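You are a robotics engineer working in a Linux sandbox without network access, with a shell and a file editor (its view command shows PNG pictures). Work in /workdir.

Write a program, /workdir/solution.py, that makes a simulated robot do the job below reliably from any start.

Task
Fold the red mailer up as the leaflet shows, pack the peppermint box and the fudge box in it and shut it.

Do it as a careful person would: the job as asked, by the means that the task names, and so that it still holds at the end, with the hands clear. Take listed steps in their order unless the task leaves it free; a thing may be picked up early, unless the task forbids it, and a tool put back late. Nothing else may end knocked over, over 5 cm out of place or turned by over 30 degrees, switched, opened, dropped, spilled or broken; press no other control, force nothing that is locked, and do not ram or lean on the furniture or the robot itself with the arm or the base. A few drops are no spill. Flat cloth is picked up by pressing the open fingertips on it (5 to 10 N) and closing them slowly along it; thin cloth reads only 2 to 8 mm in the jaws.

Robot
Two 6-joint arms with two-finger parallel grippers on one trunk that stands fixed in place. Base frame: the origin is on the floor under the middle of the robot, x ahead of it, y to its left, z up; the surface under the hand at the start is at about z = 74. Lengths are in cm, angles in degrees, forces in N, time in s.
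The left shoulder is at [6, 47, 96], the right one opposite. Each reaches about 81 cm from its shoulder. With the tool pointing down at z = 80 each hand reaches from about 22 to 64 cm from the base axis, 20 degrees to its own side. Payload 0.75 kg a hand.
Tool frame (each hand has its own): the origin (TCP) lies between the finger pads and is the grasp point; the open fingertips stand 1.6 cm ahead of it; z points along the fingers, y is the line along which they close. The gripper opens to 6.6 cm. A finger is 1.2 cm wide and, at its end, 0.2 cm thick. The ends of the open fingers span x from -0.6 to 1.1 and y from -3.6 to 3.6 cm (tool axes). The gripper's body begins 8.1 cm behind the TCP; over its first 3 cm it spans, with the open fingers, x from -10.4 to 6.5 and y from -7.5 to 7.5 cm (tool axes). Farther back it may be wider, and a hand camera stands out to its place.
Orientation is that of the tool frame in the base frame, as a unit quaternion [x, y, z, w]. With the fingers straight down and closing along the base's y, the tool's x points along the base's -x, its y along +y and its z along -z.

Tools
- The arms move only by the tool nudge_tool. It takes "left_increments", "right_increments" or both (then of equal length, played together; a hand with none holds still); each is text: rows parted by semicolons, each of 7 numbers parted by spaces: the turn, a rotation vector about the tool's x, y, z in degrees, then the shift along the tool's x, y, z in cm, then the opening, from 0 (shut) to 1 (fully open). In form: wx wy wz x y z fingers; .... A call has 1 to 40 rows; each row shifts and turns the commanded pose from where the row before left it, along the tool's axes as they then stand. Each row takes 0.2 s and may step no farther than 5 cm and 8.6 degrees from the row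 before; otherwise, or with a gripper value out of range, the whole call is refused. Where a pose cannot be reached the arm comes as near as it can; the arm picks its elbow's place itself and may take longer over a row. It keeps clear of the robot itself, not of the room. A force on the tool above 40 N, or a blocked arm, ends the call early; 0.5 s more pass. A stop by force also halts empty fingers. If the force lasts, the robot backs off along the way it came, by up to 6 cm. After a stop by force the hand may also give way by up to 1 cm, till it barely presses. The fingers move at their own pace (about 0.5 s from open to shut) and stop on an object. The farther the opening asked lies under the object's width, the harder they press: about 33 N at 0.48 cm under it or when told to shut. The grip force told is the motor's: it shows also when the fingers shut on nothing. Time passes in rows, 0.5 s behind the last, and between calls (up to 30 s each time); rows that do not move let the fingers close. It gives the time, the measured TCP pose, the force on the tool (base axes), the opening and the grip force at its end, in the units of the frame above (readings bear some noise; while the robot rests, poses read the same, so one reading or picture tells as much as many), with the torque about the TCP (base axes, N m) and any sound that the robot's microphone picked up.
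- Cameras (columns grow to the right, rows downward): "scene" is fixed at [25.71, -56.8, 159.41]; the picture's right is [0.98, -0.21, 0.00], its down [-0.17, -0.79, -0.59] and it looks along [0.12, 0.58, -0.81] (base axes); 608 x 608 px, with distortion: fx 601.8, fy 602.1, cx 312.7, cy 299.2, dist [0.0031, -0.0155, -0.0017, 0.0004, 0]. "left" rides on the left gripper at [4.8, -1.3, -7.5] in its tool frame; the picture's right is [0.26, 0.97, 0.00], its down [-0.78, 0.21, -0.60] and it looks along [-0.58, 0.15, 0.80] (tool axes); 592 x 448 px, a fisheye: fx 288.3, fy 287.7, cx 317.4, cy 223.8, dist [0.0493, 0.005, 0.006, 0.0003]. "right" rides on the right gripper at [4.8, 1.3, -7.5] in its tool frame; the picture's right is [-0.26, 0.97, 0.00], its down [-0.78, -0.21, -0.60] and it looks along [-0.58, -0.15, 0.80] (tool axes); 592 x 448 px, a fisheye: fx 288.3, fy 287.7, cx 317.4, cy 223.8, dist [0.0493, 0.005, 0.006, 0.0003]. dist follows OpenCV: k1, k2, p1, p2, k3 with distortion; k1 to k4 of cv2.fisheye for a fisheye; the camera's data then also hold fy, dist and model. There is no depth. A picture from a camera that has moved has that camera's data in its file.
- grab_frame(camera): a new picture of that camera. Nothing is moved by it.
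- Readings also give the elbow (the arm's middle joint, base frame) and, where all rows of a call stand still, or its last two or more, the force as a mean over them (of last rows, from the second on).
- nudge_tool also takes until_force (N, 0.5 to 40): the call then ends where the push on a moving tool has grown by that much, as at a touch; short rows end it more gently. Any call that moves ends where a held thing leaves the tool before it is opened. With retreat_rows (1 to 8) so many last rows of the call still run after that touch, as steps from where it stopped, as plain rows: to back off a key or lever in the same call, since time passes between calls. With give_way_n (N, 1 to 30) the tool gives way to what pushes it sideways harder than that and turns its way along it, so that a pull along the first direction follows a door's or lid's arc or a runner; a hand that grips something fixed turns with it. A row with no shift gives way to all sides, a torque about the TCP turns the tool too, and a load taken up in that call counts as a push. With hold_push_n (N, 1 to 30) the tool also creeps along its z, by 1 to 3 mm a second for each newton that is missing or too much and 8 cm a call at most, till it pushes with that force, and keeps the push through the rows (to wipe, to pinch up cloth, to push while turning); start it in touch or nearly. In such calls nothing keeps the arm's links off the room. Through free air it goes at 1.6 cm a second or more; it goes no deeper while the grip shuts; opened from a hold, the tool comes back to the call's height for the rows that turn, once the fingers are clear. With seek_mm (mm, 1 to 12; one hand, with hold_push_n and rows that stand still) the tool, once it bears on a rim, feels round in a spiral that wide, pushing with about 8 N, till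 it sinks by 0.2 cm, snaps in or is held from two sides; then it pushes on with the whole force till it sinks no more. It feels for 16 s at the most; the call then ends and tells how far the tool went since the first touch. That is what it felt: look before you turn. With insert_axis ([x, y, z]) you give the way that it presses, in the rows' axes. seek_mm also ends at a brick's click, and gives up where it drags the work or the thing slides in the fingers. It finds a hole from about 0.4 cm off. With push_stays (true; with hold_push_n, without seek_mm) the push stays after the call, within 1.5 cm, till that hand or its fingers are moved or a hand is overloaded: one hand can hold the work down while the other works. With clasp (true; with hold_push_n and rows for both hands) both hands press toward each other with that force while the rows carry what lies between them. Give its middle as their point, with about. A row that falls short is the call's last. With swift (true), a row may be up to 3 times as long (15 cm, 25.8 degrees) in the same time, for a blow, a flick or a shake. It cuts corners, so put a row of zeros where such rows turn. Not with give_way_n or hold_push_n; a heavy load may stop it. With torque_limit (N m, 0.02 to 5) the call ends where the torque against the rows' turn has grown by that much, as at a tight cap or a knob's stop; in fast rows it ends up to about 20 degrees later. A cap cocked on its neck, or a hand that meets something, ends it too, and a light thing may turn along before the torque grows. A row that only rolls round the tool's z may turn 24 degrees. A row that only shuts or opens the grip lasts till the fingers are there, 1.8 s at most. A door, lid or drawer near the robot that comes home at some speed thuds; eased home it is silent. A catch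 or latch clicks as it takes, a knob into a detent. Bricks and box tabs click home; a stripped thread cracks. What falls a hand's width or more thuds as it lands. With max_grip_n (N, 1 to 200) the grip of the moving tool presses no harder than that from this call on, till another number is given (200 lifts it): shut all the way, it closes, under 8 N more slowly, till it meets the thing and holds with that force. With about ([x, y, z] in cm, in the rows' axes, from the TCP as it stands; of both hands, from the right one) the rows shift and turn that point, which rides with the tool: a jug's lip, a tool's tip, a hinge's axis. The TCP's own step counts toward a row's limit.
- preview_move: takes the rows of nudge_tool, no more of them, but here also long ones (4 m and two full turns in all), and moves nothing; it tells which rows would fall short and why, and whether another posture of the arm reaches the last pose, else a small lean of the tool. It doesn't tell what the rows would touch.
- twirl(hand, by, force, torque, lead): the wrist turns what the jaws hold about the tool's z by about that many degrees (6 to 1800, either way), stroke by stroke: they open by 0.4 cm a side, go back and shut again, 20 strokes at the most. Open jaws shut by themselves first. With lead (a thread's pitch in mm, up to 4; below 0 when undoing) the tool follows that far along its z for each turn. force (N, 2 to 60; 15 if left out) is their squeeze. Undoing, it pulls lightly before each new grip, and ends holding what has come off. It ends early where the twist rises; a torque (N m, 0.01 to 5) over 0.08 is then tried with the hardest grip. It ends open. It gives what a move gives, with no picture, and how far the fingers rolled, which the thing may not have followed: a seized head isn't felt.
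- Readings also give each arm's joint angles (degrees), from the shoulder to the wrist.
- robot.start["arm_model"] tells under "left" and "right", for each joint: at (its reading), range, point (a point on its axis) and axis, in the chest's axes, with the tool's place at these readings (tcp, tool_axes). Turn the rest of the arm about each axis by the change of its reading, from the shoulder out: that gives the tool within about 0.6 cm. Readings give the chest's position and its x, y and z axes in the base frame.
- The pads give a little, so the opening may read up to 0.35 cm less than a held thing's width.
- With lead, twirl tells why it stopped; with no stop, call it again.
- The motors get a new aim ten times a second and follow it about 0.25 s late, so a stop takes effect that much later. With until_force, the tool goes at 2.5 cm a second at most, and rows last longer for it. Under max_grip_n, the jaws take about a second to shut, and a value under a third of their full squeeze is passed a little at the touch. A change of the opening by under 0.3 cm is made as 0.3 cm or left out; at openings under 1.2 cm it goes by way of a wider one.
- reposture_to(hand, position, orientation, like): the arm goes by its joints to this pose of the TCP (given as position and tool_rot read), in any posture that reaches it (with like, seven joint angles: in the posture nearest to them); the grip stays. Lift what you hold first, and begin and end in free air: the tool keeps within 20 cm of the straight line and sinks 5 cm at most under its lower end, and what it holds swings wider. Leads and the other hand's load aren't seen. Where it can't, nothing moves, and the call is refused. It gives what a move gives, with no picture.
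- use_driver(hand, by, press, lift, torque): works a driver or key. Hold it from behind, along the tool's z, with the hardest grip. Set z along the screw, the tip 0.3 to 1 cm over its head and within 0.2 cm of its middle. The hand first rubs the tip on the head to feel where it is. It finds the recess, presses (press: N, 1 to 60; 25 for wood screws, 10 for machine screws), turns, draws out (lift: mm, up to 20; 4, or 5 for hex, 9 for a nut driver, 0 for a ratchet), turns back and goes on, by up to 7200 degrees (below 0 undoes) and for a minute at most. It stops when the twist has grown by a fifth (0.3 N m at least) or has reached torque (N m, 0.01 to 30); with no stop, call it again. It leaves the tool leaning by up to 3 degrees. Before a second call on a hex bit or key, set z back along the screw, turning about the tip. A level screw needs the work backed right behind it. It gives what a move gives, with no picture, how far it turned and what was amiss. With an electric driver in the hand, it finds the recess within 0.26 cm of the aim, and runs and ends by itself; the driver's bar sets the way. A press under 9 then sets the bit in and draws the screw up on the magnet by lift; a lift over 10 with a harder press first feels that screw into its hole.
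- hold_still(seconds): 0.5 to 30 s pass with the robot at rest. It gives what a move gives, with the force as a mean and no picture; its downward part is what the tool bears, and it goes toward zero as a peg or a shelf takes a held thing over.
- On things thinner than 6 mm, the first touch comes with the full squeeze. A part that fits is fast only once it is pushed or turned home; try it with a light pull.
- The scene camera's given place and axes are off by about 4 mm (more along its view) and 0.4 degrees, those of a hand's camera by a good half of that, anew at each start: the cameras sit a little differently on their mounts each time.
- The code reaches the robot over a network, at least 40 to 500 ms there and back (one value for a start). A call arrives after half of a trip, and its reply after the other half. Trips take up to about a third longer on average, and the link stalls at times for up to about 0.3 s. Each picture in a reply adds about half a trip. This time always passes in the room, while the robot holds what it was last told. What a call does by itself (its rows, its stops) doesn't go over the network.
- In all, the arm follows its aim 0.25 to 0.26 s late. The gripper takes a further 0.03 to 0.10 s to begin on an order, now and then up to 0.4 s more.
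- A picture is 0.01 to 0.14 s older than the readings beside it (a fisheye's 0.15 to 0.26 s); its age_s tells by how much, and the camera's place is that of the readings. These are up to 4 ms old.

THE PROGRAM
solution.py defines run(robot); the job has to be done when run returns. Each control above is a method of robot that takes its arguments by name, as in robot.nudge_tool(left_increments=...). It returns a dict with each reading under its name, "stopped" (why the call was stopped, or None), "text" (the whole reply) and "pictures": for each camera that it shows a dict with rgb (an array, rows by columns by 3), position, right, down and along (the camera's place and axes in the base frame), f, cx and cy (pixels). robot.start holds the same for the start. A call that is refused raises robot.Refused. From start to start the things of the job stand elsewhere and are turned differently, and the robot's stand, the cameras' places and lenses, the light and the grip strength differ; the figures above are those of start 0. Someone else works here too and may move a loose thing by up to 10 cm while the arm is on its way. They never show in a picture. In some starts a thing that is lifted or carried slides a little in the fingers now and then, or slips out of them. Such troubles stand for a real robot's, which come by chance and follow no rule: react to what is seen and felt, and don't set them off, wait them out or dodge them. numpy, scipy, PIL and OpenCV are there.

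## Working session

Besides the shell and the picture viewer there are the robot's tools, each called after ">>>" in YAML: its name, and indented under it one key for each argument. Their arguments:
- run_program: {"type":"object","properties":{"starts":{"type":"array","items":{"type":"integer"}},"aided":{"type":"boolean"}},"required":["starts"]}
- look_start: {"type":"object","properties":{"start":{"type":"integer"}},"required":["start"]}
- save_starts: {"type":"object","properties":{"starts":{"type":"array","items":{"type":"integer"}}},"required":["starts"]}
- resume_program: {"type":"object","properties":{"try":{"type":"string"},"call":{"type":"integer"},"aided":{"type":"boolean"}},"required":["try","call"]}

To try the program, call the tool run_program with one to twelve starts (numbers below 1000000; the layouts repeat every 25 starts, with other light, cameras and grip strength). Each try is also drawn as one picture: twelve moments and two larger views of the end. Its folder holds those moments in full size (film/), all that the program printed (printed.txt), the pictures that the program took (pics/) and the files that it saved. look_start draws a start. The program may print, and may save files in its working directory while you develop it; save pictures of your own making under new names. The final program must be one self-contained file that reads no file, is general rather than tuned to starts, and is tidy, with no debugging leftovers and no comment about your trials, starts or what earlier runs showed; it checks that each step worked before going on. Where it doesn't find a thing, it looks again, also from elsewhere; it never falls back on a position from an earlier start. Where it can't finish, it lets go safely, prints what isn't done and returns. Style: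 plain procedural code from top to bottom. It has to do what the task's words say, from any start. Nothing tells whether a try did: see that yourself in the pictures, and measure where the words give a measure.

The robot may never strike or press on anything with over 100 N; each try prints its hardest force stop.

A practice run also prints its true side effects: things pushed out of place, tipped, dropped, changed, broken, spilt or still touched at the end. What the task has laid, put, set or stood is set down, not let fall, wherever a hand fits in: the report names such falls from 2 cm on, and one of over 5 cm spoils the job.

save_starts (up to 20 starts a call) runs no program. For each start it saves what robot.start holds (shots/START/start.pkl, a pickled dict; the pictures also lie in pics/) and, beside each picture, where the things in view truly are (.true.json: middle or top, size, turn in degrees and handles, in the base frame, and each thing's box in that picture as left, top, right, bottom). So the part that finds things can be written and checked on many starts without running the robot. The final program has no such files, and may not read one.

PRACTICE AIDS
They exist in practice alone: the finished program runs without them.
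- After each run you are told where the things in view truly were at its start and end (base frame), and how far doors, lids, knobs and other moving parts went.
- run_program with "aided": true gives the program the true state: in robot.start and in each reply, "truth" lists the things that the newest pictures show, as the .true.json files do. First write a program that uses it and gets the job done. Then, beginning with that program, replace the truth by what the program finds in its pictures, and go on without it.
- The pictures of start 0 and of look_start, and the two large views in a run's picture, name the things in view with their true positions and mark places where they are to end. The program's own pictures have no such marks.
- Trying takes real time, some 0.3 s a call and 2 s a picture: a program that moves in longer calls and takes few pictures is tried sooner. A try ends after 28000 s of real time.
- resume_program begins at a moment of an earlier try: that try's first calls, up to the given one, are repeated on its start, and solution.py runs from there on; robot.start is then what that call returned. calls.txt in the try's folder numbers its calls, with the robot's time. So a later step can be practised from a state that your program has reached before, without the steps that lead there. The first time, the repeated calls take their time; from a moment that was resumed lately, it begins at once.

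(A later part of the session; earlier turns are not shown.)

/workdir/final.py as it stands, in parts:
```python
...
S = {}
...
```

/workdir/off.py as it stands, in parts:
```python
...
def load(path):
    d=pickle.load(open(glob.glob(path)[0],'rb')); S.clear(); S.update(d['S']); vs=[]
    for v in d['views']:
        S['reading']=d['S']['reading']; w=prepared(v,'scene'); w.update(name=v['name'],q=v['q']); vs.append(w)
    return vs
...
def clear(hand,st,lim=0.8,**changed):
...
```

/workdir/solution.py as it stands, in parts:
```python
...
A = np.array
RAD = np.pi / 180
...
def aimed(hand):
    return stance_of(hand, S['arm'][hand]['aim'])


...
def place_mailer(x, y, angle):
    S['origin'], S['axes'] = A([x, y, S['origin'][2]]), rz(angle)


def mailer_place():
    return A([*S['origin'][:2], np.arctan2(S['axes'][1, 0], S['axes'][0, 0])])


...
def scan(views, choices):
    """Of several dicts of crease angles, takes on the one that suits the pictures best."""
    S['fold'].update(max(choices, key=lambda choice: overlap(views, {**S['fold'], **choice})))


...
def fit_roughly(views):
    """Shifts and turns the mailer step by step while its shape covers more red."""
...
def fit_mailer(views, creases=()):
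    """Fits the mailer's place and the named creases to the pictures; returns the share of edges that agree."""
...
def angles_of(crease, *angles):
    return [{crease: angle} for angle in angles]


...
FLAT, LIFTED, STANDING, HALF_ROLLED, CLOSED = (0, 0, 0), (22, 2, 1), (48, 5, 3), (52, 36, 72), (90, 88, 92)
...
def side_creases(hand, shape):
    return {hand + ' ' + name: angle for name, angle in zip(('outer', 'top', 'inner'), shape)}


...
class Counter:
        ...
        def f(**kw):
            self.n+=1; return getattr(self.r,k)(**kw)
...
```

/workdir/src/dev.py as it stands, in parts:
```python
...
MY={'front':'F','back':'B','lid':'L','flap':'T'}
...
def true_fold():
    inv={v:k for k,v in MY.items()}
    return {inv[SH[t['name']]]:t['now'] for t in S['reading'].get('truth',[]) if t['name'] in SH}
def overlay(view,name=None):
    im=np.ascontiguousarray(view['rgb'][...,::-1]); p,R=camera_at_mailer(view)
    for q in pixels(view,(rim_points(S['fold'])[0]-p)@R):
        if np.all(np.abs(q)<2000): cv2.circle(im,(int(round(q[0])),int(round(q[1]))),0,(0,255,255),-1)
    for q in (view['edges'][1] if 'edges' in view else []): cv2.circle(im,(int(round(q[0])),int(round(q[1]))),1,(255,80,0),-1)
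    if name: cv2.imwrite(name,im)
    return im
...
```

```bash
cd /workdir && for s in 6 14 19 20 2 15; do echo "### $s"; grep -E "^(back upright|== back|rolled|drawn|pinched g|RETRY|lifted)" runs/070_start$s/log.txt | cut -c1-170; done
```

```text
### 6
lifted M(-0.6,-0.0,0.3,y1,t2) B=17 F=91 lbe=91 lw=1 rbe=89 rfe=172 |l 7.6,9.7,4.4 e0.4,0.2,-0.3 f19 w0.19 |r -5.8,-6.4,3.5 e0.2,0.0,0.5 f2 w0.68 
back upright M(-0.7,-0.0,0.1,y1,t0) B=77 F=89 lbe=91 lfe=-10 lw=1 rbe=89 rfe=172 |l 3.2,9.7,4.2 e0.5,0.2,0.5 f12 w0.19 |r -5.8,-6.4,3.5 e0.2,-0.0,0.5 f2 w0.68 
RETRY back wall 11.689274459422492
back upright M(-0.3,-0.2,0.1,y-1,t0) B=88 F=91 lbe=91 lfe=-10 lw=1 rbe=89 rfe=172 |l 2.8,9.3,4.1 e0.1,-0.1,0.4 f7 w0.19 |r -5.5,-6.4,3.6 e0.2,0.1,0.6 f3 w0.80 
== back done, call 265, t=567 M(-0.3,-0.1,0.1,y0,t0) B=88 F=83 lbe=91 lfe=-10 lw=1 rfe=104 |l 2.7,9.5,4.0 e0.1,-0.2,0.3 f8 w0.19 |r -4.8,-15.4,12.9 e-0.2,-0.2,-0.1 f13 
rolled M(-0.2,-0.2,0.1,y1,t0) B=88 lbe=92 lfe=-9 rbe=95 rfe=93 ri=69 ro=90 rt=85 |l 2.6,9.4,4.0 e0.2,-0.3,0.3 f7 w0.19 |r 0.3,-10.1,1.8 e0.3,0.1,0.3 f14 
drawn M(-0.1,-0.1,0.1,y1,t0) B=89 F=84 lbe=92 lfe=-9 rbe=90 rfe=90 ri=108 ro=90 rt=70 |l 2.7,9.5,4.0 e0.0,0.0,0.0 f1 w0.19 |r 0.3,-9.5,1.2 e0.0,0.0,0.0 f3 
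pinched g16 M(-0.0,-0.0,0.1,y1,t0) B=89 F=84 lbe=92 lfe=-9 rbe=90 rfe=90 ri=108 ro=90 rt=72 |l 2.7,9.5,4.0 e0.0,0.0,0.0 f1 w0.19 |r 0.3,-9.6,1.1 e0.3,-0.1,-0.1 f15 w0.84 
### 14
lifted M(-0.4,-0.0,0.1,y1,t0) B=24 F=89 lbe=91 lw=1 rbe=87 rfe=172 |l 7.4,9.7,4.4 e0.2,0.2,-0.3 f23 w0.19 |r -5.7,-6.5,3.7 e0.4,0.1,0.7 f5 w0.66 
back upright M(-0.4,-0.0,0.1,y1,t0) B=82 F=90 lbe=89 lfe=-8 lw=1 rbe=87 rfe=172 |l 2.9,9.8,4.1 e0.2,0.3,0.4 f12 w0.19 |r -5.7,-6.5,3.7 e0.4,0.1,0.7 f7 w0.67 
== back done, call 229, t=517 M(-0.3,-0.2,0.1,y-1,t0) B=88 F=83 lbe=90 lfe=-8 lw=1 rfe=104 |l 3.0,9.5,3.8 e0.1,0.1,0.4 f6 w0.19 |r -4.9,-15.4,12.9 e-0.2,-0.2,-0.1 f11 
rolled M(-0.1,-0.2,0.1,y0,t0) B=88 lbe=91 lfe=-8 lw=1 rbe=94 rfe=92 ri=68 ro=90 rt=87 |l 2.8,9.5,3.8 e0.2,-0.4,0.4 f5 w0.19 |r 0.3,-10.1,1.7 e0.3,0.1,0.2 f16 
drawn M(-0.0,0.1,0.2,y0,t0) B=88 F=84 lbe=92 lfe=-8 lw=1 rbe=90 rfe=90 ri=104 ro=90 rt=75 |l 3.0,9.7,3.8 e0.0,0.0,0.0 f4 w0.19 |r -0.2,-9.4,0.9 e-0.2,-0.2,-0.3 f15 
pinched g14 M(-0.0,0.1,0.2,y0,t0) B=88 F=84 lbe=92 lfe=-8 lw=1 rbe=90 rfe=90 ri=104 ro=90 rt=76 |l 3.0,9.7,3.9 e-0.0,-0.0,0.0 f2 w0.19 |r -0.3,-9.5,0.9 e-0.3,-0.0,-0.3 f1
### 19
lifted M(-0.7,0.1,0.2,y1,t1) B=14 F=90 lbe=91 rbe=90 rfe=172 |l 7.3,10.1,3.9 e0.1,0.6,-0.8 f27 w0.20 |r -5.7,-6.3,3.1 e-0.0,0.2,0.1 f4 w0.68 
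back upright M(-0.9,0.1,0.1,y2,t0) B=71 F=90 lbe=90 lfe=-13 rbe=90 rfe=172 |l 3.1,10.0,4.1 e0.4,0.5,0.4 f16 w0.20 |r -5.7,-6.3,3.1 e-0.1,0.2,0.1 f1 w0.68 
RETRY back wall 17.86558154059432
lifted M(-0.4,0.0,0.2,y-0,t0) B=26 F=91 lbe=91 rbe=90 rfe=172 |l 7.2,9.8,4.3 e0.0,0.3,-0.4 f19 w0.20 |r -5.4,-6.5,3.0 e-0.0,-0.1,-0.0 f2 w0.65 
back upright M(-0.5,0.0,0.1,y1,t0) B=83 F=91 lbe=91 lfe=-13 rbe=90 rfe=172 |l 2.8,9.8,4.0 e0.1,0.3,0.3 f11 w0.20 |r -5.5,-6.6,3.0 e-0.1,-0.2,-0.0 f2 w0.65 
== back done, call 258, t=506 M(-0.5,-0.4,0.1,y-1,t0) B=88 F=87 lbe=90 lfe=-13 rfe=104 |l 2.8,9.3,3.8 e-0.3,0.0,0.4 f5 w0.20 |r -4.5,-15.4,12.8 e-0.2,-0.1,-0.2 f11 w6.39 
rolled M(-0.1,-0.2,0.1,y-0,t0) B=88 lbe=90 lfe=-13 rbe=93 rfe=93 ri=55 ro=90 rt=99 |l 3.1,9.6,3.8 e-0.3,0.0,0.3 f8 w0.20 |r 0.0,-10.0,1.7 e0.0,0.2,0.2 f9 
drawn M(0.1,-0.1,0.1,y1,t0) B=88 F=87 lbe=90 lfe=-13 rbe=90 rfe=90 ri=104 ro=90 rt=71 |l 3.1,9.6,3.8 e-0.2,0.1,0.3 f7 w0.20 |r 0.3,-9.3,1.5 e0.3,-0.1,0.3 f17 
pinched g11 M(0.0,-0.2,0.1,y-0,t0) B=88 F=87 lbe=90 lfe=-13 rbe=90 rfe=90 ri=109 ro=90 rt=71 |l 3.1,9.6,3.8 e-0.2,0.1,0.3 f7 w0.20 |r 0.3,-9.6,1.4 e0.3,-0.1,0.2 f16 w0.88
### 20
lifted M(-0.6,-0.3,0.2,y-1,t0) B=31 F=89 lbe=90 rbe=89 rfe=172 |l 7.3,9.5,4.6 e0.2,-0.0,-0.0 f13 w0.20 |r -5.7,-6.3,3.5 e0.3,0.1,0.5 f2 w0.70 
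back upright M(-0.7,-0.3,0.1,y0,t0) B=88 F=89 lbe=89 lfe=-1 rbe=89 rfe=172 |l 2.7,9.6,4.1 e-0.0,0.1,0.4 f12 w0.20 |r -5.7,-6.3,3.5 e0.3,0.0,0.5 f2 w0.70 
== back done, call 239, t=495 M(-0.4,-0.4,0.1,y-0,t0) B=88 F=82 lbe=90 lfe=-1 rfe=104 |l 3.1,9.4,4.1 e0.0,0.0,0.4 f12 w0.20 |r -4.8,-15.3,13.0 e-0.0,-0.1,0.0 f12 w6.38 
rolled M(-0.5,-0.5,0.1,y-0,t0) B=88 lbe=91 lfe=-1 lt=1 rbe=94 rfe=93 ri=80 ro=90 rt=78 |l 2.9,9.3,4.1 e0.3,-0.4,0.4 f5 w0.20 |r 0.0,-10.3,1.6 e0.0,-0.1,0.1 f16 
drawn M(-0.5,-0.5,0.2,y-0,t0) B=87 F=82 lbe=91 lfe=-1 lt=1 rbe=90 rfe=90 ri=107 ro=90 rt=69 |l 2.9,9.3,4.1 e0.4,-0.4,0.4 f5 w0.20 |r 0.1,-9.5,1.1 e0.1,-0.3,-0.1 f13 
pinched g9 M(-0.5,-0.6,0.2,y-0,t0) B=87 F=82 lbe=91 lfe=-1 lt=1 rbe=90 rfe=90 ri=111 ro=90 rt=69 |l 3.0,9.3,4.1 e0.4,-0.4,0.5 f4 w0.20 |r 0.1,-9.7,1.1 e0.1,-0.2,-0.1 f16 
### 2
lifted M(-0.1,-0.4,0.1,y1,t0) B=18 F=90 lbe=90 rbe=90 rfe=172 |l 7.6,9.9,4.6 e0.4,0.4,-0.0 f26 w0.20 |r -5.6,-6.4,2.8 e-0.1,-0.0,-0.2 f2 w0.68 
back upright M(-0.0,-0.5,0.2,y-1,t0) B=76 F=91 lbe=92 lfe=-11 rbe=90 rfe=172 |l 3.0,9.4,4.7 e0.3,-0.0,1.0 f18 w0.20 |r -5.6,-6.4,2.8 e-0.1,-0.1,-0.2 f1 w0.68 
RETRY back wall 12.191327921247364
lifted M(0.2,-0.5,0.2,y-0,t0) B=30 F=90 lbe=90 rbe=90 rfe=172 |l 7.1,9.6,4.4 e-0.1,0.1,-0.3 f4 w0.18 |r -5.5,-6.5,2.8 e-0.1,0.0,-0.2 f3 w0.66 
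back upright M(-0.0,-0.3,0.2,y-0,t0) B=87 F=90 lbe=90 lfe=-11 rbe=90 rfe=172 |l 2.8,9.7,3.7 e0.1,0.2,0.0 f7 w0.18 |r -5.5,-6.4,2.8 e-0.2,0.1,-0.2 f2 w0.66 
== back done, call 257, t=534 M(0.2,-0.6,0.1,y-0,t0) B=87 F=85 lbe=90 lfe=-11 rfe=104 |l 3.2,9.5,3.6 e0.1,0.2,-0.1 f6 w0.18 |r -4.6,-15.4,13.0 e-0.1,-0.1,-0.0 f11 w6.36 
rolled M(0.2,-0.5,0.2,y-1,t0) B=86 lbe=93 lfe=-11 rbe=92 rfe=92 ri=60 ro=90 rt=95 |l 3.1,9.5,3.7 e0.3,-0.1,0.1 f3 w0.18 |r 0.1,-10.1,1.9 e0.1,0.1,0.4 f11 
drawn M(0.4,-0.5,0.2,y0,t0) B=86 F=86 lbe=92 lfe=-11 rbe=90 rfe=90 ri=109 ro=90 rt=69 |l 3.1,9.5,3.8 e0.0,0.0,0.0 f4 w0.18 |r 0.1,-9.6,1.3 e0.0,0.0,0.0 f1 
pinched g9 M(0.4,-0.5,0.2,y0,t0) B=86 F=86 lbe=92 lfe=-11 rbe=90 rfe=90 ri=110 ro=90 rt=70 |l 3.1,9.5,3.8 e-0.0,0.0,0.0 f2 w0.18 |r 0.1,-9.5,1.3 e0.1,-0.1,0.1 f7 w0.88 
### 15
lifted M(-0.4,-0.1,0.1,y0,t0) B=27 F=89 lbe=91 rbe=90 rfe=172 |l 7.2,9.8,4.2 e0.0,0.3,-0.4 f25 w0.17 |r -5.5,-6.5,3.0 e0.1,0.0,-0.0 f0 w0.67 
back upright M(-0.5,-0.0,0.1,y0,t0) B=84 F=89 lbe=90 lfe=-8 rbe=90 rfe=172 |l 2.9,9.7,4.0 e0.2,0.2,0.3 f9 w0.17 |r -5.6,-6.5,3.0 e0.1,0.0,-0.0 f1 w0.67 
== back done, call 240, t=515 M(-0.3,-0.2,0.1,y-1,t0) B=89 F=85 lbe=90 lfe=-8 rfe=104 |l 3.0,9.5,3.8 e0.2,0.0,0.3 f6 w0.17 |r -4.6,-15.4,13.3 e0.0,-0.2,0.3 f10 w6.38 
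rolled M(-0.2,-0.1,0.1,y-0,t0) B=88 lbe=91 lfe=-8 rbe=93 rfe=92 ri=62 ro=90 rt=94 |l 3.0,9.6,3.8 e0.2,-0.4,0.3 f4 w0.17 |r 0.2,-10.1,1.5 e0.2,0.1,0.0 f9 
drawn M(-0.0,-0.0,0.2,y-0,t0) B=88 F=85 lbe=91 lfe=-8 rbe=90 rfe=90 ri=108 ro=90 rt=70 |l 3.2,9.7,3.9 e0.0,0.0,0.0 f2 w0.17 |r 0.3,-9.4,1.0 e0.0,0.0,0.0 f5 
pinched g21 M(-0.1,0.0,0.2,y-0,t0) B=87 F=85 lbe=91 lfe=-8 rbe=90 rfe=90 ri=109 ro=90 rt=71 |l 3.2,9.7,3.9 e0.0,-0.0,0.0 f2 w0.17 |r 0.2,-9.4,1.0 e0.2,0.1,-0.2 f4 w0.84 
```

```bash
cd /workdir && sed -n 60,314p src/c_see.py; cat src/d_survey.py; ls runs/070_start17/*.pkl | head -40
```

```text
def riding(name, st, **changed):
    """A stance given on the flat blank, carried along with a panel."""
    R, t = panel_frames({**S['fold'], **changed})[name]
    return R @ st[0] + t, R @ st[1], st[2], R @ st[3]


def rim_points(fold):
    frames = panel_frames(fold)
    return (np.vstack([points @ frames[name][0].T + frames[name][1] for name, (points, _) in RIMS.items()]),
            np.vstack([ways @ frames[name][0].T for name, (_, ways) in RIMS.items()]))


def place_mailer(x, y, angle):
    S['origin'], S['axes'] = A([x, y, S['origin'][2]]), rz(angle)


def mailer_place():
    return A([*S['origin'][:2], np.arctan2(S['axes'][1, 0], S['axes'][0, 0])])


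# ---------------------------------------------------------------- seeing
def pixels(cam, q):
    """Picture places of points given in the camera's axes."""
    d = cam['dist']
    if cam['model'] == 'fisheye':
        r = np.hypot(q[..., 0], q[..., 1]) + 1e-9
        a = np.arctan2(r, q[..., 2])
        b = np.minimum(a, 1.5) ** 2
        k = a * (1 + b * (d[0] + b * (d[1] + b * (d[2] + b * d[3])))) / r
        x, y = q[..., 0] * k, q[..., 1] * k
    else:
        x, y = q[..., 0] / q[..., 2], q[..., 1] / q[..., 2]
        r2 = np.minimum(x * x + y * y, 2)
        k = 1 + d[0] * r2 + d[1] * r2 ** 2 + d[4] * r2 ** 3
        x, y = x * k + 2 * d[2] * x * y + d[3] * (r2 + 2 * x * x), y * k + d[2] * (r2 + 2 * y * y) + 2 * d[3] * x * y
    return np.stack([cam['f'] * x + cam['cx'], cam['fy'] * y + cam['cy']], -1)


def camera_pose(view):
    """Where the camera truly was, in the base frame, by the calibration so far."""
    p = A(view['position'], float)
    R = Rot.from_matrix(np.stack([view['right'], view['down'], view['along']], 1)).as_matrix()
    if view['name'] == 'scene':
        shift = S['scene_shift']
        return p + shift[:3], turned(shift[3:]) @ R
    arm = S['arm'][view['name']]
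    p0, R0 = chain(view['name'], view['q'])[:2]
    p1, R1 = chain(view['name'], view['q'] + arm['offset'])[:2]
    p, R = p1 + R1 @ R0.T @ (p - p0), R1 @ R0.T @ R
    return p + R @ arm['mount'][:3], R @ turned(arm['mount'][3:])


def camera_at_mailer(view):
    p, R = camera_pose(view)
    return S['axes'].T @ (p - S['origin']), S['axes'].T @ R


def prepared(picture, name):
    """The picture with maps of what is red and of what is too light to be the robot."""
    view = dict(picture, name=name, q=None if name == 'scene' else read_joints(name))
    rgb = view['rgb'].astype(np.float32)
    view['red'] = cv2.GaussianBlur((rgb[..., 0] - np.maximum(rgb[..., 1], 0.9 * rgb[..., 2])) / (rgb[..., 0] + 25),
                                   (0, 0), 0.7)
    grey, card = rgb.mean(2), view['red'] > 0.35
    view['light'] = (grey > 0.75 * (np.median(grey[card]) if card.any() else 70)).astype(np.float32)
    view['votes'] = np.where(view['red'] > 0.33, 1, -view['light'] * (view['red'] < 0.25))
    return view


def look(*names):
    """Takes a picture with each camera once the arms are at rest."""
    wait(0.5)
    return [prepared(heed(S['robot'].grab_frame(camera=name))['pictures'][name], name) for name in names]


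def sample(image, uv):
    return map_coordinates(image, [uv[..., 1], uv[..., 0]], order=1, mode='constant', cval=np.nan)


def find_blank(views):
    """Slides the flat blank's shape over a plan of what is red; returns how well it fits."""
    cell = 0.5
    X, Y = np.meshgrid(np.arange(-10, 90, cell), np.arange(-60, 60, cell), indexing='ij')
    table = np.stack([X, Y, np.full(X.shape, S['origin'][2] + CARD)], -1)
    votes = np.zeros(X.shape, np.float32)
    for view in views:
        p, R = camera_pose(view)
        q = (table - p) @ R
        votes += (q[..., 2] > 1) * np.nan_to_num(sample(view['votes'], pixels(view, q)))
    votes = np.clip(votes, -1, 1)
    best = (-np.inf,)
    for angle in np.arange(-180, 180, 3) * RAD:
        shape = np.zeros((133, 133), np.float32)
        for panel in PANELS.values():
            cv2.fillPoly(shape, [np.round((panel[3] @ rz(angle)[:2, :2].T)[:, ::-1] / cell + 66).astype(np.int32)], 1)
        shape = 2 * shape - cv2.dilate(shape, np.ones((9, 9)))
        score = cv2.matchTemplate(votes, shape, cv2.TM_CCORR) / np.abs(shape).sum()
        i, j = np.unravel_index(score.argmax(), score.shape)
        best = max(best, (score[i, j], X[i + 66, 0], Y[0, j + 66], angle))
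    place_mailer(*best[1:])
    return best[0]


def drawn(view, uv):
    """The mailer's shape in the picture, from the picture places of its rim points."""
    mask, first = np.zeros(view['red'].shape, np.uint8), 0
    for points, _ in RIMS.values():
        under, over = np.round(uv[first:first + len(points)] * 16).astype(np.int32).reshape(2, -1, 2)
        first += len(points)
        for shape in ([under], [over], [under, over]):
            cv2.fillPoly(mask, shape, 1, shift=4)
    return mask.astype(np.float32)


def red_edges(view, p, R, reach):
    """Rim points that stand against the background, where red ends near each, and the edge's normal."""
    points, ways = rim_points(S['fold'])
    uv = pixels(view, (points - p) @ R)
    mask = drawn(view, uv)
    along = pixels(view, (points + 0.05 * ways - p) @ R) - uv
    n = along[:, ::-1] * [1, -1] / (np.linalg.norm(along, axis=1)[:, None] + 1e-9)
    n *= np.sign(sample(mask, uv - 2 * n) - sample(mask, uv + 2 * n))[:, None]
    n = np.nan_to_num(n)
    chosen = np.flatnonzero((sample(mask, uv + 1.5 * n) < 0.3) & (sample(mask, uv + 5 * n) < 0.1)
                            & (sample(mask, uv - 4 * n) > 0.9))
    uv, n = uv[chosen], n[chosen]
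    s = np.arange(-reach - 3, reach + 3.01, 0.5)
    lines = uv[:, None] + s[None, :, None] * n[:, None]
    red, light = sample(view['red'], lines), np.nan_to_num(sample(view['light'], lines))
    drop = np.nan_to_num(red[:, :-8] - red[:, 8:]) * (light[:, 8:] > 0.5) * (np.nan_to_num(red[:, :-8]) > 0.3)
    i, j = np.arange(len(uv)), np.argmax(drop * (1 - 0.3 * np.abs(s[4:-4]) / (reach + 3)), 1)
    near = red[i[:, None], np.clip(j[:, None] + np.arange(-1, 10), 0, len(s) - 1)]
    share = np.clip((near - near[:, -1:]) / (near[:, :1] - near[:, -1:] + 1e-9), 0, 1)
    offset = s[j + 4] - 2.75 + 0.5 * share.sum(1)
    found = (drop[i, j] > 0.2) & np.isfinite(offset)
    return chosen[found], (uv + np.nan_to_num(offset)[:, None] * n)[found], n[found]


def edge_misses(view, p, R, points):
    chosen, uv, n = view['edges']
    return ((pixels(view, (points[chosen] - p) @ R) - uv) * n).sum(1)


def robust_fit(misses, x, spread, scale, rounds=4):
    """Gauss-Newton on misses(x), blind to misses far over scale, with x held near 0 by its spread."""
    prior = np.diag(1 / A(spread) ** 2)
    for _ in range(rounds):
        r = misses(x)
        J = np.stack([(misses(x + 1e-5 * e) - r) / 1e-5 for e in np.eye(len(x))], 1)
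        w = 1 / (1 + (r / scale) ** 2) / scale ** 2
        x = x - np.linalg.solve(J.T @ (J * w[:, None]) + prior, J.T @ (w * r) + prior @ x)
    return x


def match_blank(view):
    """Fits the camera's pose to the flat blank and keeps the edges that agree; False if too few do."""
    p, R = camera_at_mailer(view)
    points, x = rim_points(S['fold'])[0], np.zeros(6)

    def misses(x):
        return edge_misses(view, p + x[:3], turned(x[3:]) @ R, points)
    for reach in (36, 30, 20, 12, 8, 5, 3, 3):
        view['edges'] = red_edges(view, p + x[:3], turned(x[3:]) @ R, reach)
        if len(view['edges'][0]) < 30:
            return False
        x = robust_fit(misses, x, [1.5, 1.5, 1, 0.06, 0.06, 0.06], reach / 4)
    close = np.abs(misses(x)) < 0.8
    view['edges'] = [column[close] for column in view['edges']]
    return close.sum() >= 70 and close.mean() > 0.7


def calibrate(views):
    """Fits joint offsets, camera mounts and the blank's place; returns how many views then agree."""
    place, points = mailer_place(), rim_points(S['fold'])[0]

    def misses(x):
        for i, hand in enumerate(HANDS):
            S['arm'][hand].update(offset=x[12 * i:12 * i + 6], mount=x[12 * i + 6:12 * i + 12])
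        S['scene_shift'] = x[24:30]
        place_mailer(*(place + x[30:]))
        return [edge_misses(view, *camera_at_mailer(view), points) for view in views]
    arm = [0.7 * RAD] * 3 + [2 * RAD] * 3 + [0.2] * 3 + [0.2 * RAD] * 3
    spread = arm + arm + [0.6] * 3 + [0.4 * RAD] * 3 + [5, 5, 0.2]
    x = np.zeros(len(spread))
    for scale in (20, 5, 1.5):
        x = robust_fit(lambda x: np.concatenate(misses(x)), x, A(spread) / 4, scale, rounds=2)
    note('calibrated', A([np.median(np.abs(each)) for each in misses(x)]))
    return sum(np.median(np.abs(each)) < 1 for each in misses(x))


def overlap(views, fold):
    """How much red, less background, the mailer's shape covers with these crease angles."""
    points, score = rim_points(fold)[0], 0
    for view in views:
        p, R = camera_at_mailer(view)
        score += (drawn(view, pixels(view, (points - p) @ R)) * view['votes']).sum()
    return score


def scan(views, choices):
    """Of several dicts of crease angles, takes on the one that suits the pictures best."""
    S['fold'].update(max(choices, key=lambda choice: overlap(views, {**S['fold'], **choice})))


def fit_widely(views):
    """Tries the mailer's shape at places all round the known one and takes the best."""
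    def score(place):
        place_mailer(*place)
        return overlap(views, S['fold'])
    shifts = np.arange(-10, 11, 2.5)
    places = [mailer_place() + [x, y, angle * RAD] for x in shifts for y in shifts for angle in (-16, 0, 16)]
    place_mailer(*max(places, key=score))


def fit_roughly(views):
    """Shifts and turns the mailer step by step while its shape covers more red."""
    place = mailer_place()

    def score(x):
        place_mailer(*(place + x * [1, 1, 3 * RAD]))
        return overlap(views, S['fold']) - 12 * x @ x
    x = np.zeros(3)
    best = score(x)
    for size in (2, 1, 0.5, 0.25):
        for _ in range(8):
            before = best
            for change in np.vstack([np.eye(3), -np.eye(3)]) * size:
                value = score(x + change)
                if value > best:
                    best, x = value, x + change
            if best == before:
                break
    score(x)


def fit_mailer(views, creases=()):
    """Fits the mailer's place and the named creases to the pictures; returns the share of edges that agree."""
    place, fold = mailer_place(), dict(S['fold'])
    cameras = [camera_pose(view) for view in views]

    def misses(x):
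        place_mailer(*(place + x[:3]))
        S['fold'].update({name: fold[name] + change / RAD for name, change in zip(creases, x[3:])})
        points = rim_points(S['fold'])[0] @ S['axes'].T + S['origin']
        return np.concatenate([edge_misses(view, *camera, points) for view, camera in zip(views, cameras)])
    x = np.zeros(3 + len(creases))
    for reach in (24, 16, 10, 6, 4, 3):
        for view in views:
            view['edges'] = red_edges(view, *camera_at_mailer(view), reach)
        x = robust_fit(misses, x, [0.4, 0.4, 0.03] + [0.06] * len(creases), max(reach / 4, 1.2), rounds=3)
        close = np.abs(misses(x)) < 2
    return close.sum() / (len(close) + 10)


# ---------------------------------------------------------------- finding the mailer
# A viewpoint is u, v (to the hand's own side), z, and the hand's lean, swing and roll in the base frame.
OVER_BLANK, OVER_FRONT, OVER_CORNER, BESIDE = (5, 13, 14, 20), (-6, 5, 16, 12), (-6, 13, 16, 20), (-1, 17, 9, 55)
SURVEY = ((0, 13, 22, 15, 0, 0), (6, 12, 12, 25, 25, 40), (-2, 14, 9, 20, -10, 90), (2, 18, 8, 45, -25, 30),
          (9, 16, 10, 20, 0, -25), (0, 10, 11, 15, 60, 0), (1, 14, 14, 40, -30, 80))


def viewing(hand, u, v, z, *lean):
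    return stance((u, SIDE[hand] * v, z), S['axes'].T @ leaning(hand, *lean), 1)


def survey_views():
    """Pictures of the flat blank from many postures of both hands."""
    views = []
    for u, v, z, *lean in SURVEY:
        x, y = (S['origin'] + u * S['axes'][:, 0])[:2]
        if tried(move_together, {hand: [from_base((x, y + SIDE[hand] * v, z), leaning(hand, *lean), 1)]
                                 for hand in HANDS}, 3.5):
            settle(*HANDS)
            views += look(*HANDS)
    return [view for view in views + look('scene') if match_blank(view)]


def survey():
    """Finds the flat blank and calibrates the arms and cameras on its outline."""
    views = [prepared(picture, name) for name, picture in S['robot'].start['pictures'].items()]
    for x in (30, 38, 26, 34):
        if find_blank(views) > 0.45:
            views = survey_views()
            keep('survey', views)
            if len(views) >= 9 and calibrate(views) >= max(9, len(views) - 2):
                return
        note('RETRY survey', len(views))
        move_together({hand: [from_base((x, SIDE[hand] * 16, 27), DOWN, 1)] for hand in HANDS}, step=3.5)
        views = look('scene', *HANDS)
    raise Trouble('the mailer is not to be seen')


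def angles_of(crease, *angles):
    return [{crease: angle} for angle in angles]


def refit(views, creases, choices):
    """Takes the best of each list of choices, then fits place and creases; False if the pictures disagree."""
    place = mailer_place()
    for options in choices:
        scan(views, options)
    fit_roughly(views)
    for options in choices:
        scan(views, options)
    fold, agreement = dict(S['fold']), fit_mailer(views, creases)
    belief('fit %.2f' % agreement); keep('fit', views)
    if agreement > (0.75 if fold['front'] == 0 else 0.52):
        return True
    note('RETRY fit', agreement)
    place_mailer(*place)
    S['fold'] = fold
    return False


def check(hand, creases=(), *choices):
    """Brings the held mailer's place and creases up to date with what one hand sees from where it is."""
    settle(hand)
    return refit(look(hand), creases, choices)


def locate(hands, viewpoint, creases=(), *choices):
    """Looks for the loose mailer where it was; if it is not there, more widely and from higher up."""
    for attempt in range(5):
        tried(move_together, {hand: [shifted(viewing(hand, *viewpoint), 1.5 * attempt * UP)] for hand in hands}, 3.5)
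        settle(*hands)
        views, before = look(*hands), mailer_place()
        if not refit(views, creases, choices):
            fit_widely(views + look('scene'))
        elif np.linalg.norm((mailer_place() - before)[:2]) < 4:
            return views
    raise Trouble('the mailer is not to be seen')


runs/070_start17/ck_144.6.pkl
runs/070_start17/ck_216.7.pkl
runs/070_start17/ck_395.6.pkl
runs/070_start17/ck_41.2.pkl
runs/070_start17/ck_447.1.pkl
runs/070_start17/ck_51.0.pkl
runs/070_start17/ck_76.0.pkl
runs/070_start17/v_fit_142.pkl
runs/070_start17/v_fit_214.pkl
runs/070_start17/v_fit_401.pkl
runs/070_start17/v_fit_422.pkl
runs/070_start17/v_fit_443.pkl
runs/070_start17/v_fit_451.pkl
runs/070_start17/v_fit_488.pkl
runs/070_start17/v_fit_524.pkl
runs/070_start17/v_fit_56.pkl
runs/070_start17/v_fit_590.pkl
runs/070_start17/v_fit_626.pkl
runs/070_start17/v_fit_657.pkl
runs/070_start17/v_fit_687.pkl
runs/070_start17/v_fit_718.pkl
runs/070_start17/v_fit_725.pkl
runs/070_start17/v_fit_73.pkl
runs/070_start17/v_fit_783.pkl
runs/070_start17/v_fit_790.pkl
runs/070_start17/v_fit_861.pkl
runs/070_start17/v_survey_37.pkl
```

```bash
cd /workdir && cat > t_v.py <<'EOF'
from off import *
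import sys
ims=[]
for path in sys.argv[1:]:
    vs=load(path); tf=true_fold()
    print({MY[k]:(round(v),round(tf.get(k,-999))) for k,v in S['fold'].items() if k in MY and abs(v)>1})
    a=overlay(vs[0]); S['fold'].update({k:v for k,v in tf.items()}); 
    if 'right outer' not in tf: S['fold']['right outer']=49
    b=overlay(vs[0]); ims.append(np.hstack([a,b]))
cv2.imwrite('/tmp/z.png',np.vstack(ims))
EOF
python3 t_v.py runs/070_start17/v_fit_488.pkl $(ls runs/070_start9/v_fit_5[45]*.pkl | head -1)
```

```text
{'F': (87, 84), 'B': (88, 88), 'lbe': (90, 94), 'rfe': (100, -999), 'rbe': (100, -999), 'ro': (22, -999), 'rt': (2, 1)}
{'F': (86, 83), 'B': (88, 47), 'lbe': (90, 91), 'rfe': (100, 104), 'rbe': (100, -999), 'ro': (48, 51), 'rt': (5, 1), 'ri': (3, 1)}
```

View /tmp/z.png

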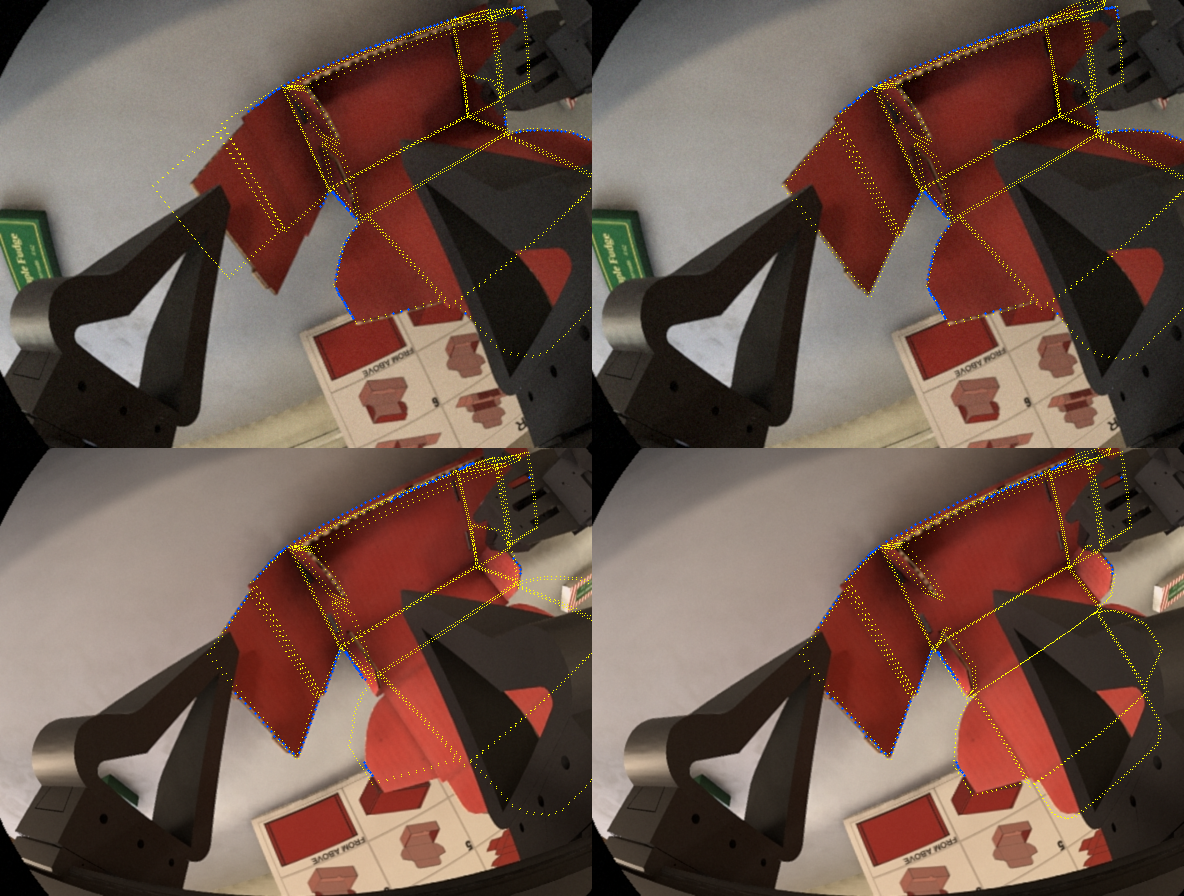

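```bash
cd /workdir && grep -H -E "^(RETRY|TROUBLE|BAD)" runs/06[1-6]_start*/log.txt runs/070_start*/log.txt | sed 's/runs\///; s/\/log.txt//' | awk -F: '{k=$1; sub(/ [-0-9.]+$/,"",$2); c[k" : "$2]++} END{for(x in c) print x, c[x]}' | sort | cut -c1-110 | awk '{printf "%s | ", $0; if (NR%2==0) print ""}'
```

```text
061_start0 : BAD ear1 lbe=102  1 | 061_start0 : BAD ear2 rbe=102  1 | 
061_start11 : BAD ear1 lbe=102  1 | 061_start11 : BAD ear2 rbe=102  1 | 
061_start13 : BAD seat1 rt=53 ri=66  1 | 061_start13 : BAD side1 ro=91  1 | 
061_start16 : TROUBLE ear1 an edge of the blank would not lift 1 | 061_start22 : BAD ear1 lbe=103  1 | 
061_start22 : BAD ear2 rbe=102 lbe=102  1 | 061_start3 : BAD side1 ro=90  1 | 
061_start3 : BAD side2 lo=91  1 | 061_start7 : BAD ear1 lbe=102  1 | 
061_start7 : BAD ear2 rbe=102  1 | 061_start8 : BAD ear1 lbe=102  1 | 
061_start8 : BAD ear2 rbe=102 lbe=102  1 | 062_start0 : BAD back2 B=63  1 | 
062_start0 : BAD square B=65  1 | 062_start0 : TROUBLE seat1 the right side wall did not lock 1 | 
062_start11 : BAD tuck L=78 T=99  1 | 062_start11 : BAD wing2 rw=9  1 | 
062_start13 : BAD roll1 ro=22 ri=1  1 | 062_start13 : BAD square B=67  1 | 
062_start13 : TROUBLE seat1 the right side wall did not lock 1 | 062_start16 : TROUBLE seat1 the right side wall did not lock 1 | 
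062_start22 : BAD tuck L=82 T=97  1 | 062_start22 : BAD wing2 rw=10  1 | 
062_start3 : BAD tuck L=78 T=99  1 | 062_start3 : BAD wing2 rw=7  1 | 
062_start7 : TROUBLE seat1 the right side wall did not lock 1 | 062_start8 : TROUBLE seat1 the right side wall did not lock 1 | 
063_start0 : BAD shut L=85  1 | 063_start11 : RETRY roll_side_again the right arm cannot take the posture needed 8 | 
063_start11 : TROUBLE side1 the right side wall does not lock 1 | 063_start13 : BAD shut L=84  1 | 
063_start22 : RETRY front ear 3 | 063_start22 : TROUBLE back the right front ear does not fold 1 | 
063_start3 : RETRY grasp 1 | 063_start8 : RETRY roll_side_again the right arm cannot take the posture needed 10 | 
063_start8 : TROUBLE side1 the right side wall does not lock 1 | 064_start11 : RETRY roll_side_again the right arm cannot take the posture needed 7 | 
064_start11 : TROUBLE side1 the right side wall does not lock 1 | 065_start1 : RETRY grasp 1 | 
065_start11 : BAD wings M(1.1,-1.6,y2,t0)  1 | 065_start13 : RETRY grasp 1 | 
065_start2 : RETRY back ear 3 | 065_start2 : RETRY back_off a place is out of reach of the left hand 1 | 
065_start2 : RETRY grasp 1 | 065_start2 : RETRY pinch a place is out of reach of the left hand 1 | 
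065_start2 : RETRY pinch the left arm cannot take the posture needed 2 | 065_start2 : TROUBLE back the left back ear cannot be taken 1 | 
065_start4 : RETRY fit 1 | 066_start14 : RETRY fit 2 | 
066_start2 : RETRY pack 1 | 066_start6 : TROUBLE side1 the right side wall does not lock 1 | 
066_start9 : RETRY back wall 1 | 066_start9 : RETRY grasp 1 | 
070_start17 : RETRY press_side the right arm cannot take the posture needed 2 | 070_start17 : RETRY roll_side_again an arm was blocked 5 | 
070_start17 : TROUBLE side1 the right side wall does not lock 1 | 070_start19 : RETRY back wall 1 | 
070_start2 : RETRY back wall 1 | 070_start6 : RETRY back wall 1 | 
070_start9 : RETRY fit 1 | 070_start9 : RETRY roll_side an arm was blocked 1 | 
070_start9 : RETRY roll_side_again an arm was blocked 9 | 070_start9 : TROUBLE side1 the right side wall does not lock 1 | 
```

```bash
cd /workdir && for r in 065 066 070; do for d in runs/${r}_start*; do echo -n "${d#runs/} "; grep -E "^(tipped|carried|held|under)" $d/log.txt | sed -E 's/^(tipped|carried|held|under)[ 0-9]* M\(([^)]*)\).*/\1:\2/' | sed -E 's/^(.)[a-z]*:([-0-9.]+),([-0-9.]+),([-0-9.]+),y([-0-9]+),t([0-9]+)/\1\2,\3,t\6/' | tr '\n' ' '; echo; done; done
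```

```text
065_start0 t1.5,-0.2,t44 c-0.3,0.2,t3 c-0.1,0.0,t0 h-0.2,0.3,t0 c-0.5,0.2,t0 u-0.4,-0.3,t5 u-0.4,-0.6,t4 
065_start1 t1.5,1.0,t44 c0.2,1.3,t6 c0.9,1.1,t2 h1.2,1.0,t0 c-0.1,1.4,t2 u-0.1,0.9,t4 u-0.4,0.2,t4 
065_start11 t2.4,-0.3,t44 c0.7,0.2,t2 c1.1,-0.6,t0 h1.4,-0.7,t0 c0.6,-0.1,t0 u0.7,-0.2,t5 u0.5,-0.6,t5 
065_start13 t1.1,-0.2,t43 c-0.1,0.0,t6 c0.3,-0.2,t0 h0.9,-0.4,t0 c-0.3,-0.0,t0 u-0.5,0.0,t4 u-0.9,-0.7,t4 
065_start2 t2.3,-0.3,t44 c0.5,-0.2,t4 c0.7,-0.5,t0 h0.9,-0.7,t0 c0.3,-0.4,t0 
065_start22 t1.6,-0.2,t44 c-0.1,-0.1,t4 c0.1,-0.2,t0 h0.4,-0.5,t0 c-0.4,-0.0,t0 u0.0,0.0,t5 u-0.5,-0.4,t4 
065_start4 t1.4,-0.2,t44 c0.1,-0.1,t5 c1.0,-0.5,t3 h1.5,-0.9,t0 c-0.1,0.0,t3 u-0.3,-0.1,t5 u-0.2,-0.4,t4 
065_start8 t1.0,-0.2,t44 c-0.2,0.1,t5 c-0.1,0.1,t1 h-0.0,0.5,t0 c-0.6,0.2,t1 u-0.4,-0.3,t5 u-0.6,-0.6,t5 
066_start10 t2.1,-0.1,t42 c0.0,0.3,t1 c0.2,0.1,t0 h0.6,-0.4,t0 h0.7,-0.7,t0 c0.1,0.2,t0 u0.2,-0.1,t5 u0.1,-0.5,t4 
066_start12 t2.4,-0.2,t45 c0.8,0.1,t4 c0.7,-0.1,t0 h0.9,-0.2,t0 h1.0,-0.5,t0 c0.3,0.0,t0 u0.8,-0.0,t4 u0.3,-0.4,t5 
066_start14 t1.8,0.3,t43 c0.3,0.1,t6 c0.7,0.1,t2 h1.4,-1.0,t0 h1.9,-1.9,t0 c0.1,0.5,t2 u-0.3,-0.0,t4 u-0.3,-0.3,t4 
066_start15 t1.5,-0.0,t43 c0.1,0.3,t3 c0.2,-0.1,t0 h0.2,-0.1,t0 h0.2,-0.1,t0 c-0.1,-0.1,t2 u-0.2,-0.0,t3 u0.1,-0.4,t4 
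066_start17 t2.5,0.2,t44 c0.7,0.3,t5 c0.9,-0.0,t0 h0.9,-0.0,t0 h1.0,-0.1,t0 c0.4,0.2,t0 u0.6,-0.0,t4 u0.6,-0.4,t4 
066_start18 t1.7,0.5,t44 c0.3,0.2,t5 c0.3,-0.0,t0 h0.3,-0.0,t1 h0.4,-0.1,t1 c-0.1,0.1,t0 u-0.1,0.4,t5 u-0.2,-0.1,t4 
066_start2 t2.3,-0.2,t44 c0.7,0.1,t2 c0.8,-0.4,t2 h1.9,-0.9,t0 h2.9,-1.3,t0 c0.4,0.1,t0 u0.8,-0.3,t4 u0.7,-0.8,t4 
066_start5 t1.5,-0.2,t42 c-0.3,0.0,t3 c-0.0,-0.1,t0 h0.5,-0.7,t0 h0.6,-0.7,t0 c-0.3,0.1,t0 u-0.4,0.1,t5 u-0.5,-0.4,t4 
066_start6 t1.6,0.3,t44 c-0.2,0.5,t4 c-0.1,0.4,t0 h-0.0,0.4,t0 h-0.1,0.3,t0 c-0.3,0.6,t0 u-0.9,-0.4,t5 
066_start9 t1.4,0.5,t44 c0.0,0.3,t5 c0.4,0.2,t1 h0.6,0.1,t0 h1.6,-0.1,t0 c-0.2,0.4,t0 u-0.0,0.4,t5 u-0.3,0.2,t4 
070_start14 t1.9,0.5,t42 c0.2,0.7,t5 c0.5,0.6,t1 h0.6,0.6,t0 h0.8,0.4,t0 c-0.2,0.8,t2 u-0.1,0.0,t4 
070_start15 t1.4,-0.2,t43 c0.2,0.1,t4 c0.3,-0.2,t1 h0.6,-0.3,t0 h0.8,-0.4,t0 c-0.2,0.1,t1 u-0.2,0.1,t5 
070_start17 t2.3,-0.6,t43 c0.8,-0.4,t3 c0.7,-0.5,t0 h0.9,-0.6,t0 h1.0,-0.7,t0 c0.5,-0.4,t0 u0.2,-0.1,t5 u0.5,0.1,t5 
070_start19 t1.8,-0.3,t43 c0.4,-0.2,t3 c0.5,-0.5,t0 h0.7,-0.6,t0 h1.1,-0.9,t0 c0.1,-0.3,t0 u-0.4,-0.1,t4 
070_start2 t1.9,-0.3,t44 c0.6,-0.1,t5 c0.6,-0.5,t0 h1.2,-1.1,t0 h1.3,-1.2,t0 c0.2,-0.3,t0 u0.3,-0.5,t5 
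070_start20 t1.4,-0.2,t45 c-0.1,-0.3,t6 c0.4,-0.2,t3 h0.3,-0.0,t0 h0.3,-0.0,t0 c-0.6,-0.1,t2 u-0.2,-0.4,t4 
070_start6 t1.7,0.3,t43 c-0.0,0.5,t5 c0.3,0.4,t0 h0.3,0.3,t0 h0.4,0.1,t0 c-0.2,0.6,t0 u-0.3,-0.1,t5 
070_start9 t1.5,0.2,t43 c0.1,0.1,t7 c0.6,0.2,t3 h1.1,-0.1,t0 h1.3,-0.2,t0 c-0.2,0.4,t1 u-0.5,0.4,t2 
```

```bash
cd /workdir && cat > t_c.py <<'EOF'
from off import *
import solution as M, sys, multiprocessing as mp
M.note=lambda *a:None; M.belief=lambda *a:None; M.keep=lambda *a:None
SHAPES=(FLAT,LIFTED,STANDING,HALF_ROLLED,CLOSED)
def new(views, creases, choices):
    for fit in (fit_roughly, fit_mailer):
        for options in choices: scan(views, options)
        fit(views)
    for options in choices: scan(views, options)
    return fit_mailer(views, creases)
def new2(views, creases, choices):
    for fit in (fit_mailer, fit_roughly, fit_mailer):
        for options in choices: scan(views, options)
        fit(views)
    for options in choices: scan(views, options)
    return fit_mailer(views, creases)
def old(views, creases, choices):
    for options in choices: scan(views, options)
    fit_roughly(views)
    for options in choices: scan(views, options)
    return fit_mailer(views, creases)
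def job(f):
    d=pickle.load(open(f,'rb'))
    if len(d['views'])!=1 or d['S']['fold']['front']<75: return
    S.clear(); S.update(d['S']); h=d['views'][0]['name']; p=aimed(h)[0]
    if abs(p[2]-16)>0.3 or abs(abs(p[1])-13)>3: return
    vs=load(f); tf=true_fold(); sh=tuple(S['fold'][k] for k in side_creases(h,FLAT))
    if sh not in SHAPES: return
    ts=[tf.get(k) for k in side_creases(h,FLAT)]
    if '070_start17' in f and '488' in f: sh=STANDING
    elif '070_start17' in f and float(f.split('_')[-1][:-4])>500 or '070_start9' in f and float(f.split('_')[-1][:-4])>560: return
    place,fold=mailer_place(),dict(S['fold']); rng=np.random.default_rng(1); out=[]
    for k in range(3):
        e=rng.normal(size=3)*[.6,.9,3*RAD]
        for fn in (old,new,new2):
            place_mailer(*(place+e)); S['fold']=dict(fold)
            ch=[[side_creases(h,s) for s in SHAPES]]+([angles_of('back',*range(40,100,6))] if h=='right' else [])
            a=fn(vs,('back',) if h=='right' else (),ch)
            got=tuple(S['fold'][k] for k in side_creases(h,FLAT))
            out.append((got==sh,abs(S['fold']['back']-tf.get('back',S['fold']['back'])) if h=='right' and sh!=CLOSED else 0,np.linalg.norm((mailer_place()-place)*[1,1,10]),a))
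    return f,sh,ts,A(out).reshape(3,3,4)
if __name__=='__main__':
    fs=sorted(glob.glob('runs/06[56]_*/v_fit*.pkl')+glob.glob('runs/070_*/v_fit*.pkl'))
    R=[r for r in mp.Pool(8).map(job,fs,chunksize=4) if r]
    O=A([r[3] for r in R]); print(len(R))
    for i,n in enumerate(('old','new','new2')):
        o=O[:,:,i].reshape(-1,4); print(n,'wrong',(o[:,0]==0).sum(),'of',len(o),'B err',np.percentile(o[:,1],[50,90,99,100]),'place',np.percentile(o[:,2],[90,99,100]),'agree',np.percentile(o[:,3],[0,1,10]))
    for r in R:
        if (r[3][:,1:,0]==0).any() or r[3][:,1:,1].max()>4: print(r[0][5:],r[1],r[2],r[3][:,1:,0].ravel(),r[3][:,1:,1].ravel())
EOF
nproc; time OMP_NUM_THREADS=1 OPENBLAS_NUM_THREADS=1 python3 t_c.py
```

```text
2
177
old wrong 5 of 531 B err [ 0.    0.88  3.04 57.35] place [0.07 0.25 0.62] agree [0.65 0.67 0.8 ]
new wrong 0 of 531 B err [ 0.    0.86  3.04 57.41] place [0.07 0.25 0.62] agree [0.66 0.67 0.8 ]
new2 wrong 0 of 531 B err [ 0.    0.86  3.2  57.43] place [0.07 0.25 0.62] agree [0.66 0.67 0.8 ]
065_start4/v_fit_525.pkl (48, 5, 3) [None, 1.4, 1.4] [1. 1. 1. 1. 1. 1.] [57.36 57.28  1.01 57.27 57.41 57.43]
real	4m7.973s
user	8m7.300s
sys	0m0.434s
```

```bash
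cd /workdir && awk '/^== back done/{f=1} f' runs/065_start4/log.txt | cut -c1-170 | head -12; python3 t_v.py runs/065_start4/v_fit_525.pkl
```

```text
== back done, call 247, t=486 M(-0.2,-0.1,0.1,y-1,t0) B=87 F=85 lbe=90 lfe=-6 rfe=104 |l 3.7,9.6,3.9 e0.1,-0.2,0.8 f23 w0.18 |r -4.7,-15.1,13.2 e-0.1,-0.3,0.2 f12 
fit 0.76 [36.4  1.5  9.6] M(-0.3,-0.2,y-1) F=87/85 B=88/87
seen (0, 0, 0) M(-0.3,-0.2,0.1,y-1,t0) B=87 F=85 lbe=90 lfe=-6 rbe=90 rfe=104 |l 3.6,9.5,3.9 e0.1,-0.2,0.8 f19 w0.18 |r -6.6,-13.2,15.7 e-0.5,-0.1,-0.3 f7 
under M(-0.3,-0.1,0.9,y-1,t5) B=87 lbe=89 lfe=-6 lo=5 rfe=104 ri=1 ro=3 rt=1 |l 3.7,9.9,3.9 e0.1,-0.1,0.6 f13 w0.18 |r -2.1,-19.8,3.4 e-0.1,-0.2,-0.2 f9 
pushed M(-0.3,-0.3,0.2,y-3,t0) B=88 lbe=93 lfe=-6 rfe=104 ri=11 ro=90 rt=14 |l 4.0,9.1,3.9 e0.5,-0.5,0.8 f12 w0.18 |r -2.5,-6.5,11.5 e-0.2,-0.3,-0.3 f16 
fit 0.75 [36.3  1.3  6.5] M(-0.4,-0.2,y-0) F=87/85 B=88/88
seen (48, 5, 3) M(-0.4,-0.2,0.1,y-0,t0) B=88 F=85 lbe=93 lfe=-6 ri=1 rt=1 |l 3.6,9.4,3.9 e0.6,-0.6,0.8 f9 w0.18 |r -5.4,-13.1,16.0 e-0.2,0.1,0.0 f7 
rolled M(-0.4,-0.2,0.1,y-0,t0) B=88 lbe=94 lfe=-6 rbe=93 rfe=92 ri=60 ro=90 rt=94 |l 3.6,9.4,3.9 e0.6,-0.6,0.8 f8 w0.18 |r 0.0,-10.0,1.7 e0.0,0.2,0.2 f17 
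ODD 275 {'stopped in row 1 (right hand)': 'the held thing left the tool; the commanded pose is now the measured one'}
ODD 276 {'stopped in row 1 (right hand)': 'the held thing left the tool; the commanded pose is now the measured one'}
drawn M(-0.0,0.2,0.2,y-0,t0) B=88 F=85 lbe=94 lfe=-6 rbe=90 rfe=90 ri=109 ro=90 rt=69 |l 3.9,9.7,3.9 e-0.0,-0.0,-0.0 f3 w0.18 |r 0.1,-9.0,1.1 e0.1,0.2,-0.1 f12 
pinched g8 M(-0.0,0.2,0.2,y-0,t0) B=88 F=85 lbe=94 lfe=-6 rbe=90 rfe=90 ri=110 ro=90 rt=70 |l 3.9,9.8,3.9 e-0.0,0.0,0.0 f3 w0.18 |r 0.2,-9.2,1.1 e0.2,0.2,-0.1 f15 w0.88 
{'F': (87, 85), 'B': (88, 88), 'lbe': (90, 93), 'rfe': (100, -999), 'rbe': (100, -999), 'ro': (48, -999), 'rt': (5, 1), 'ri': (3, 1)}
```

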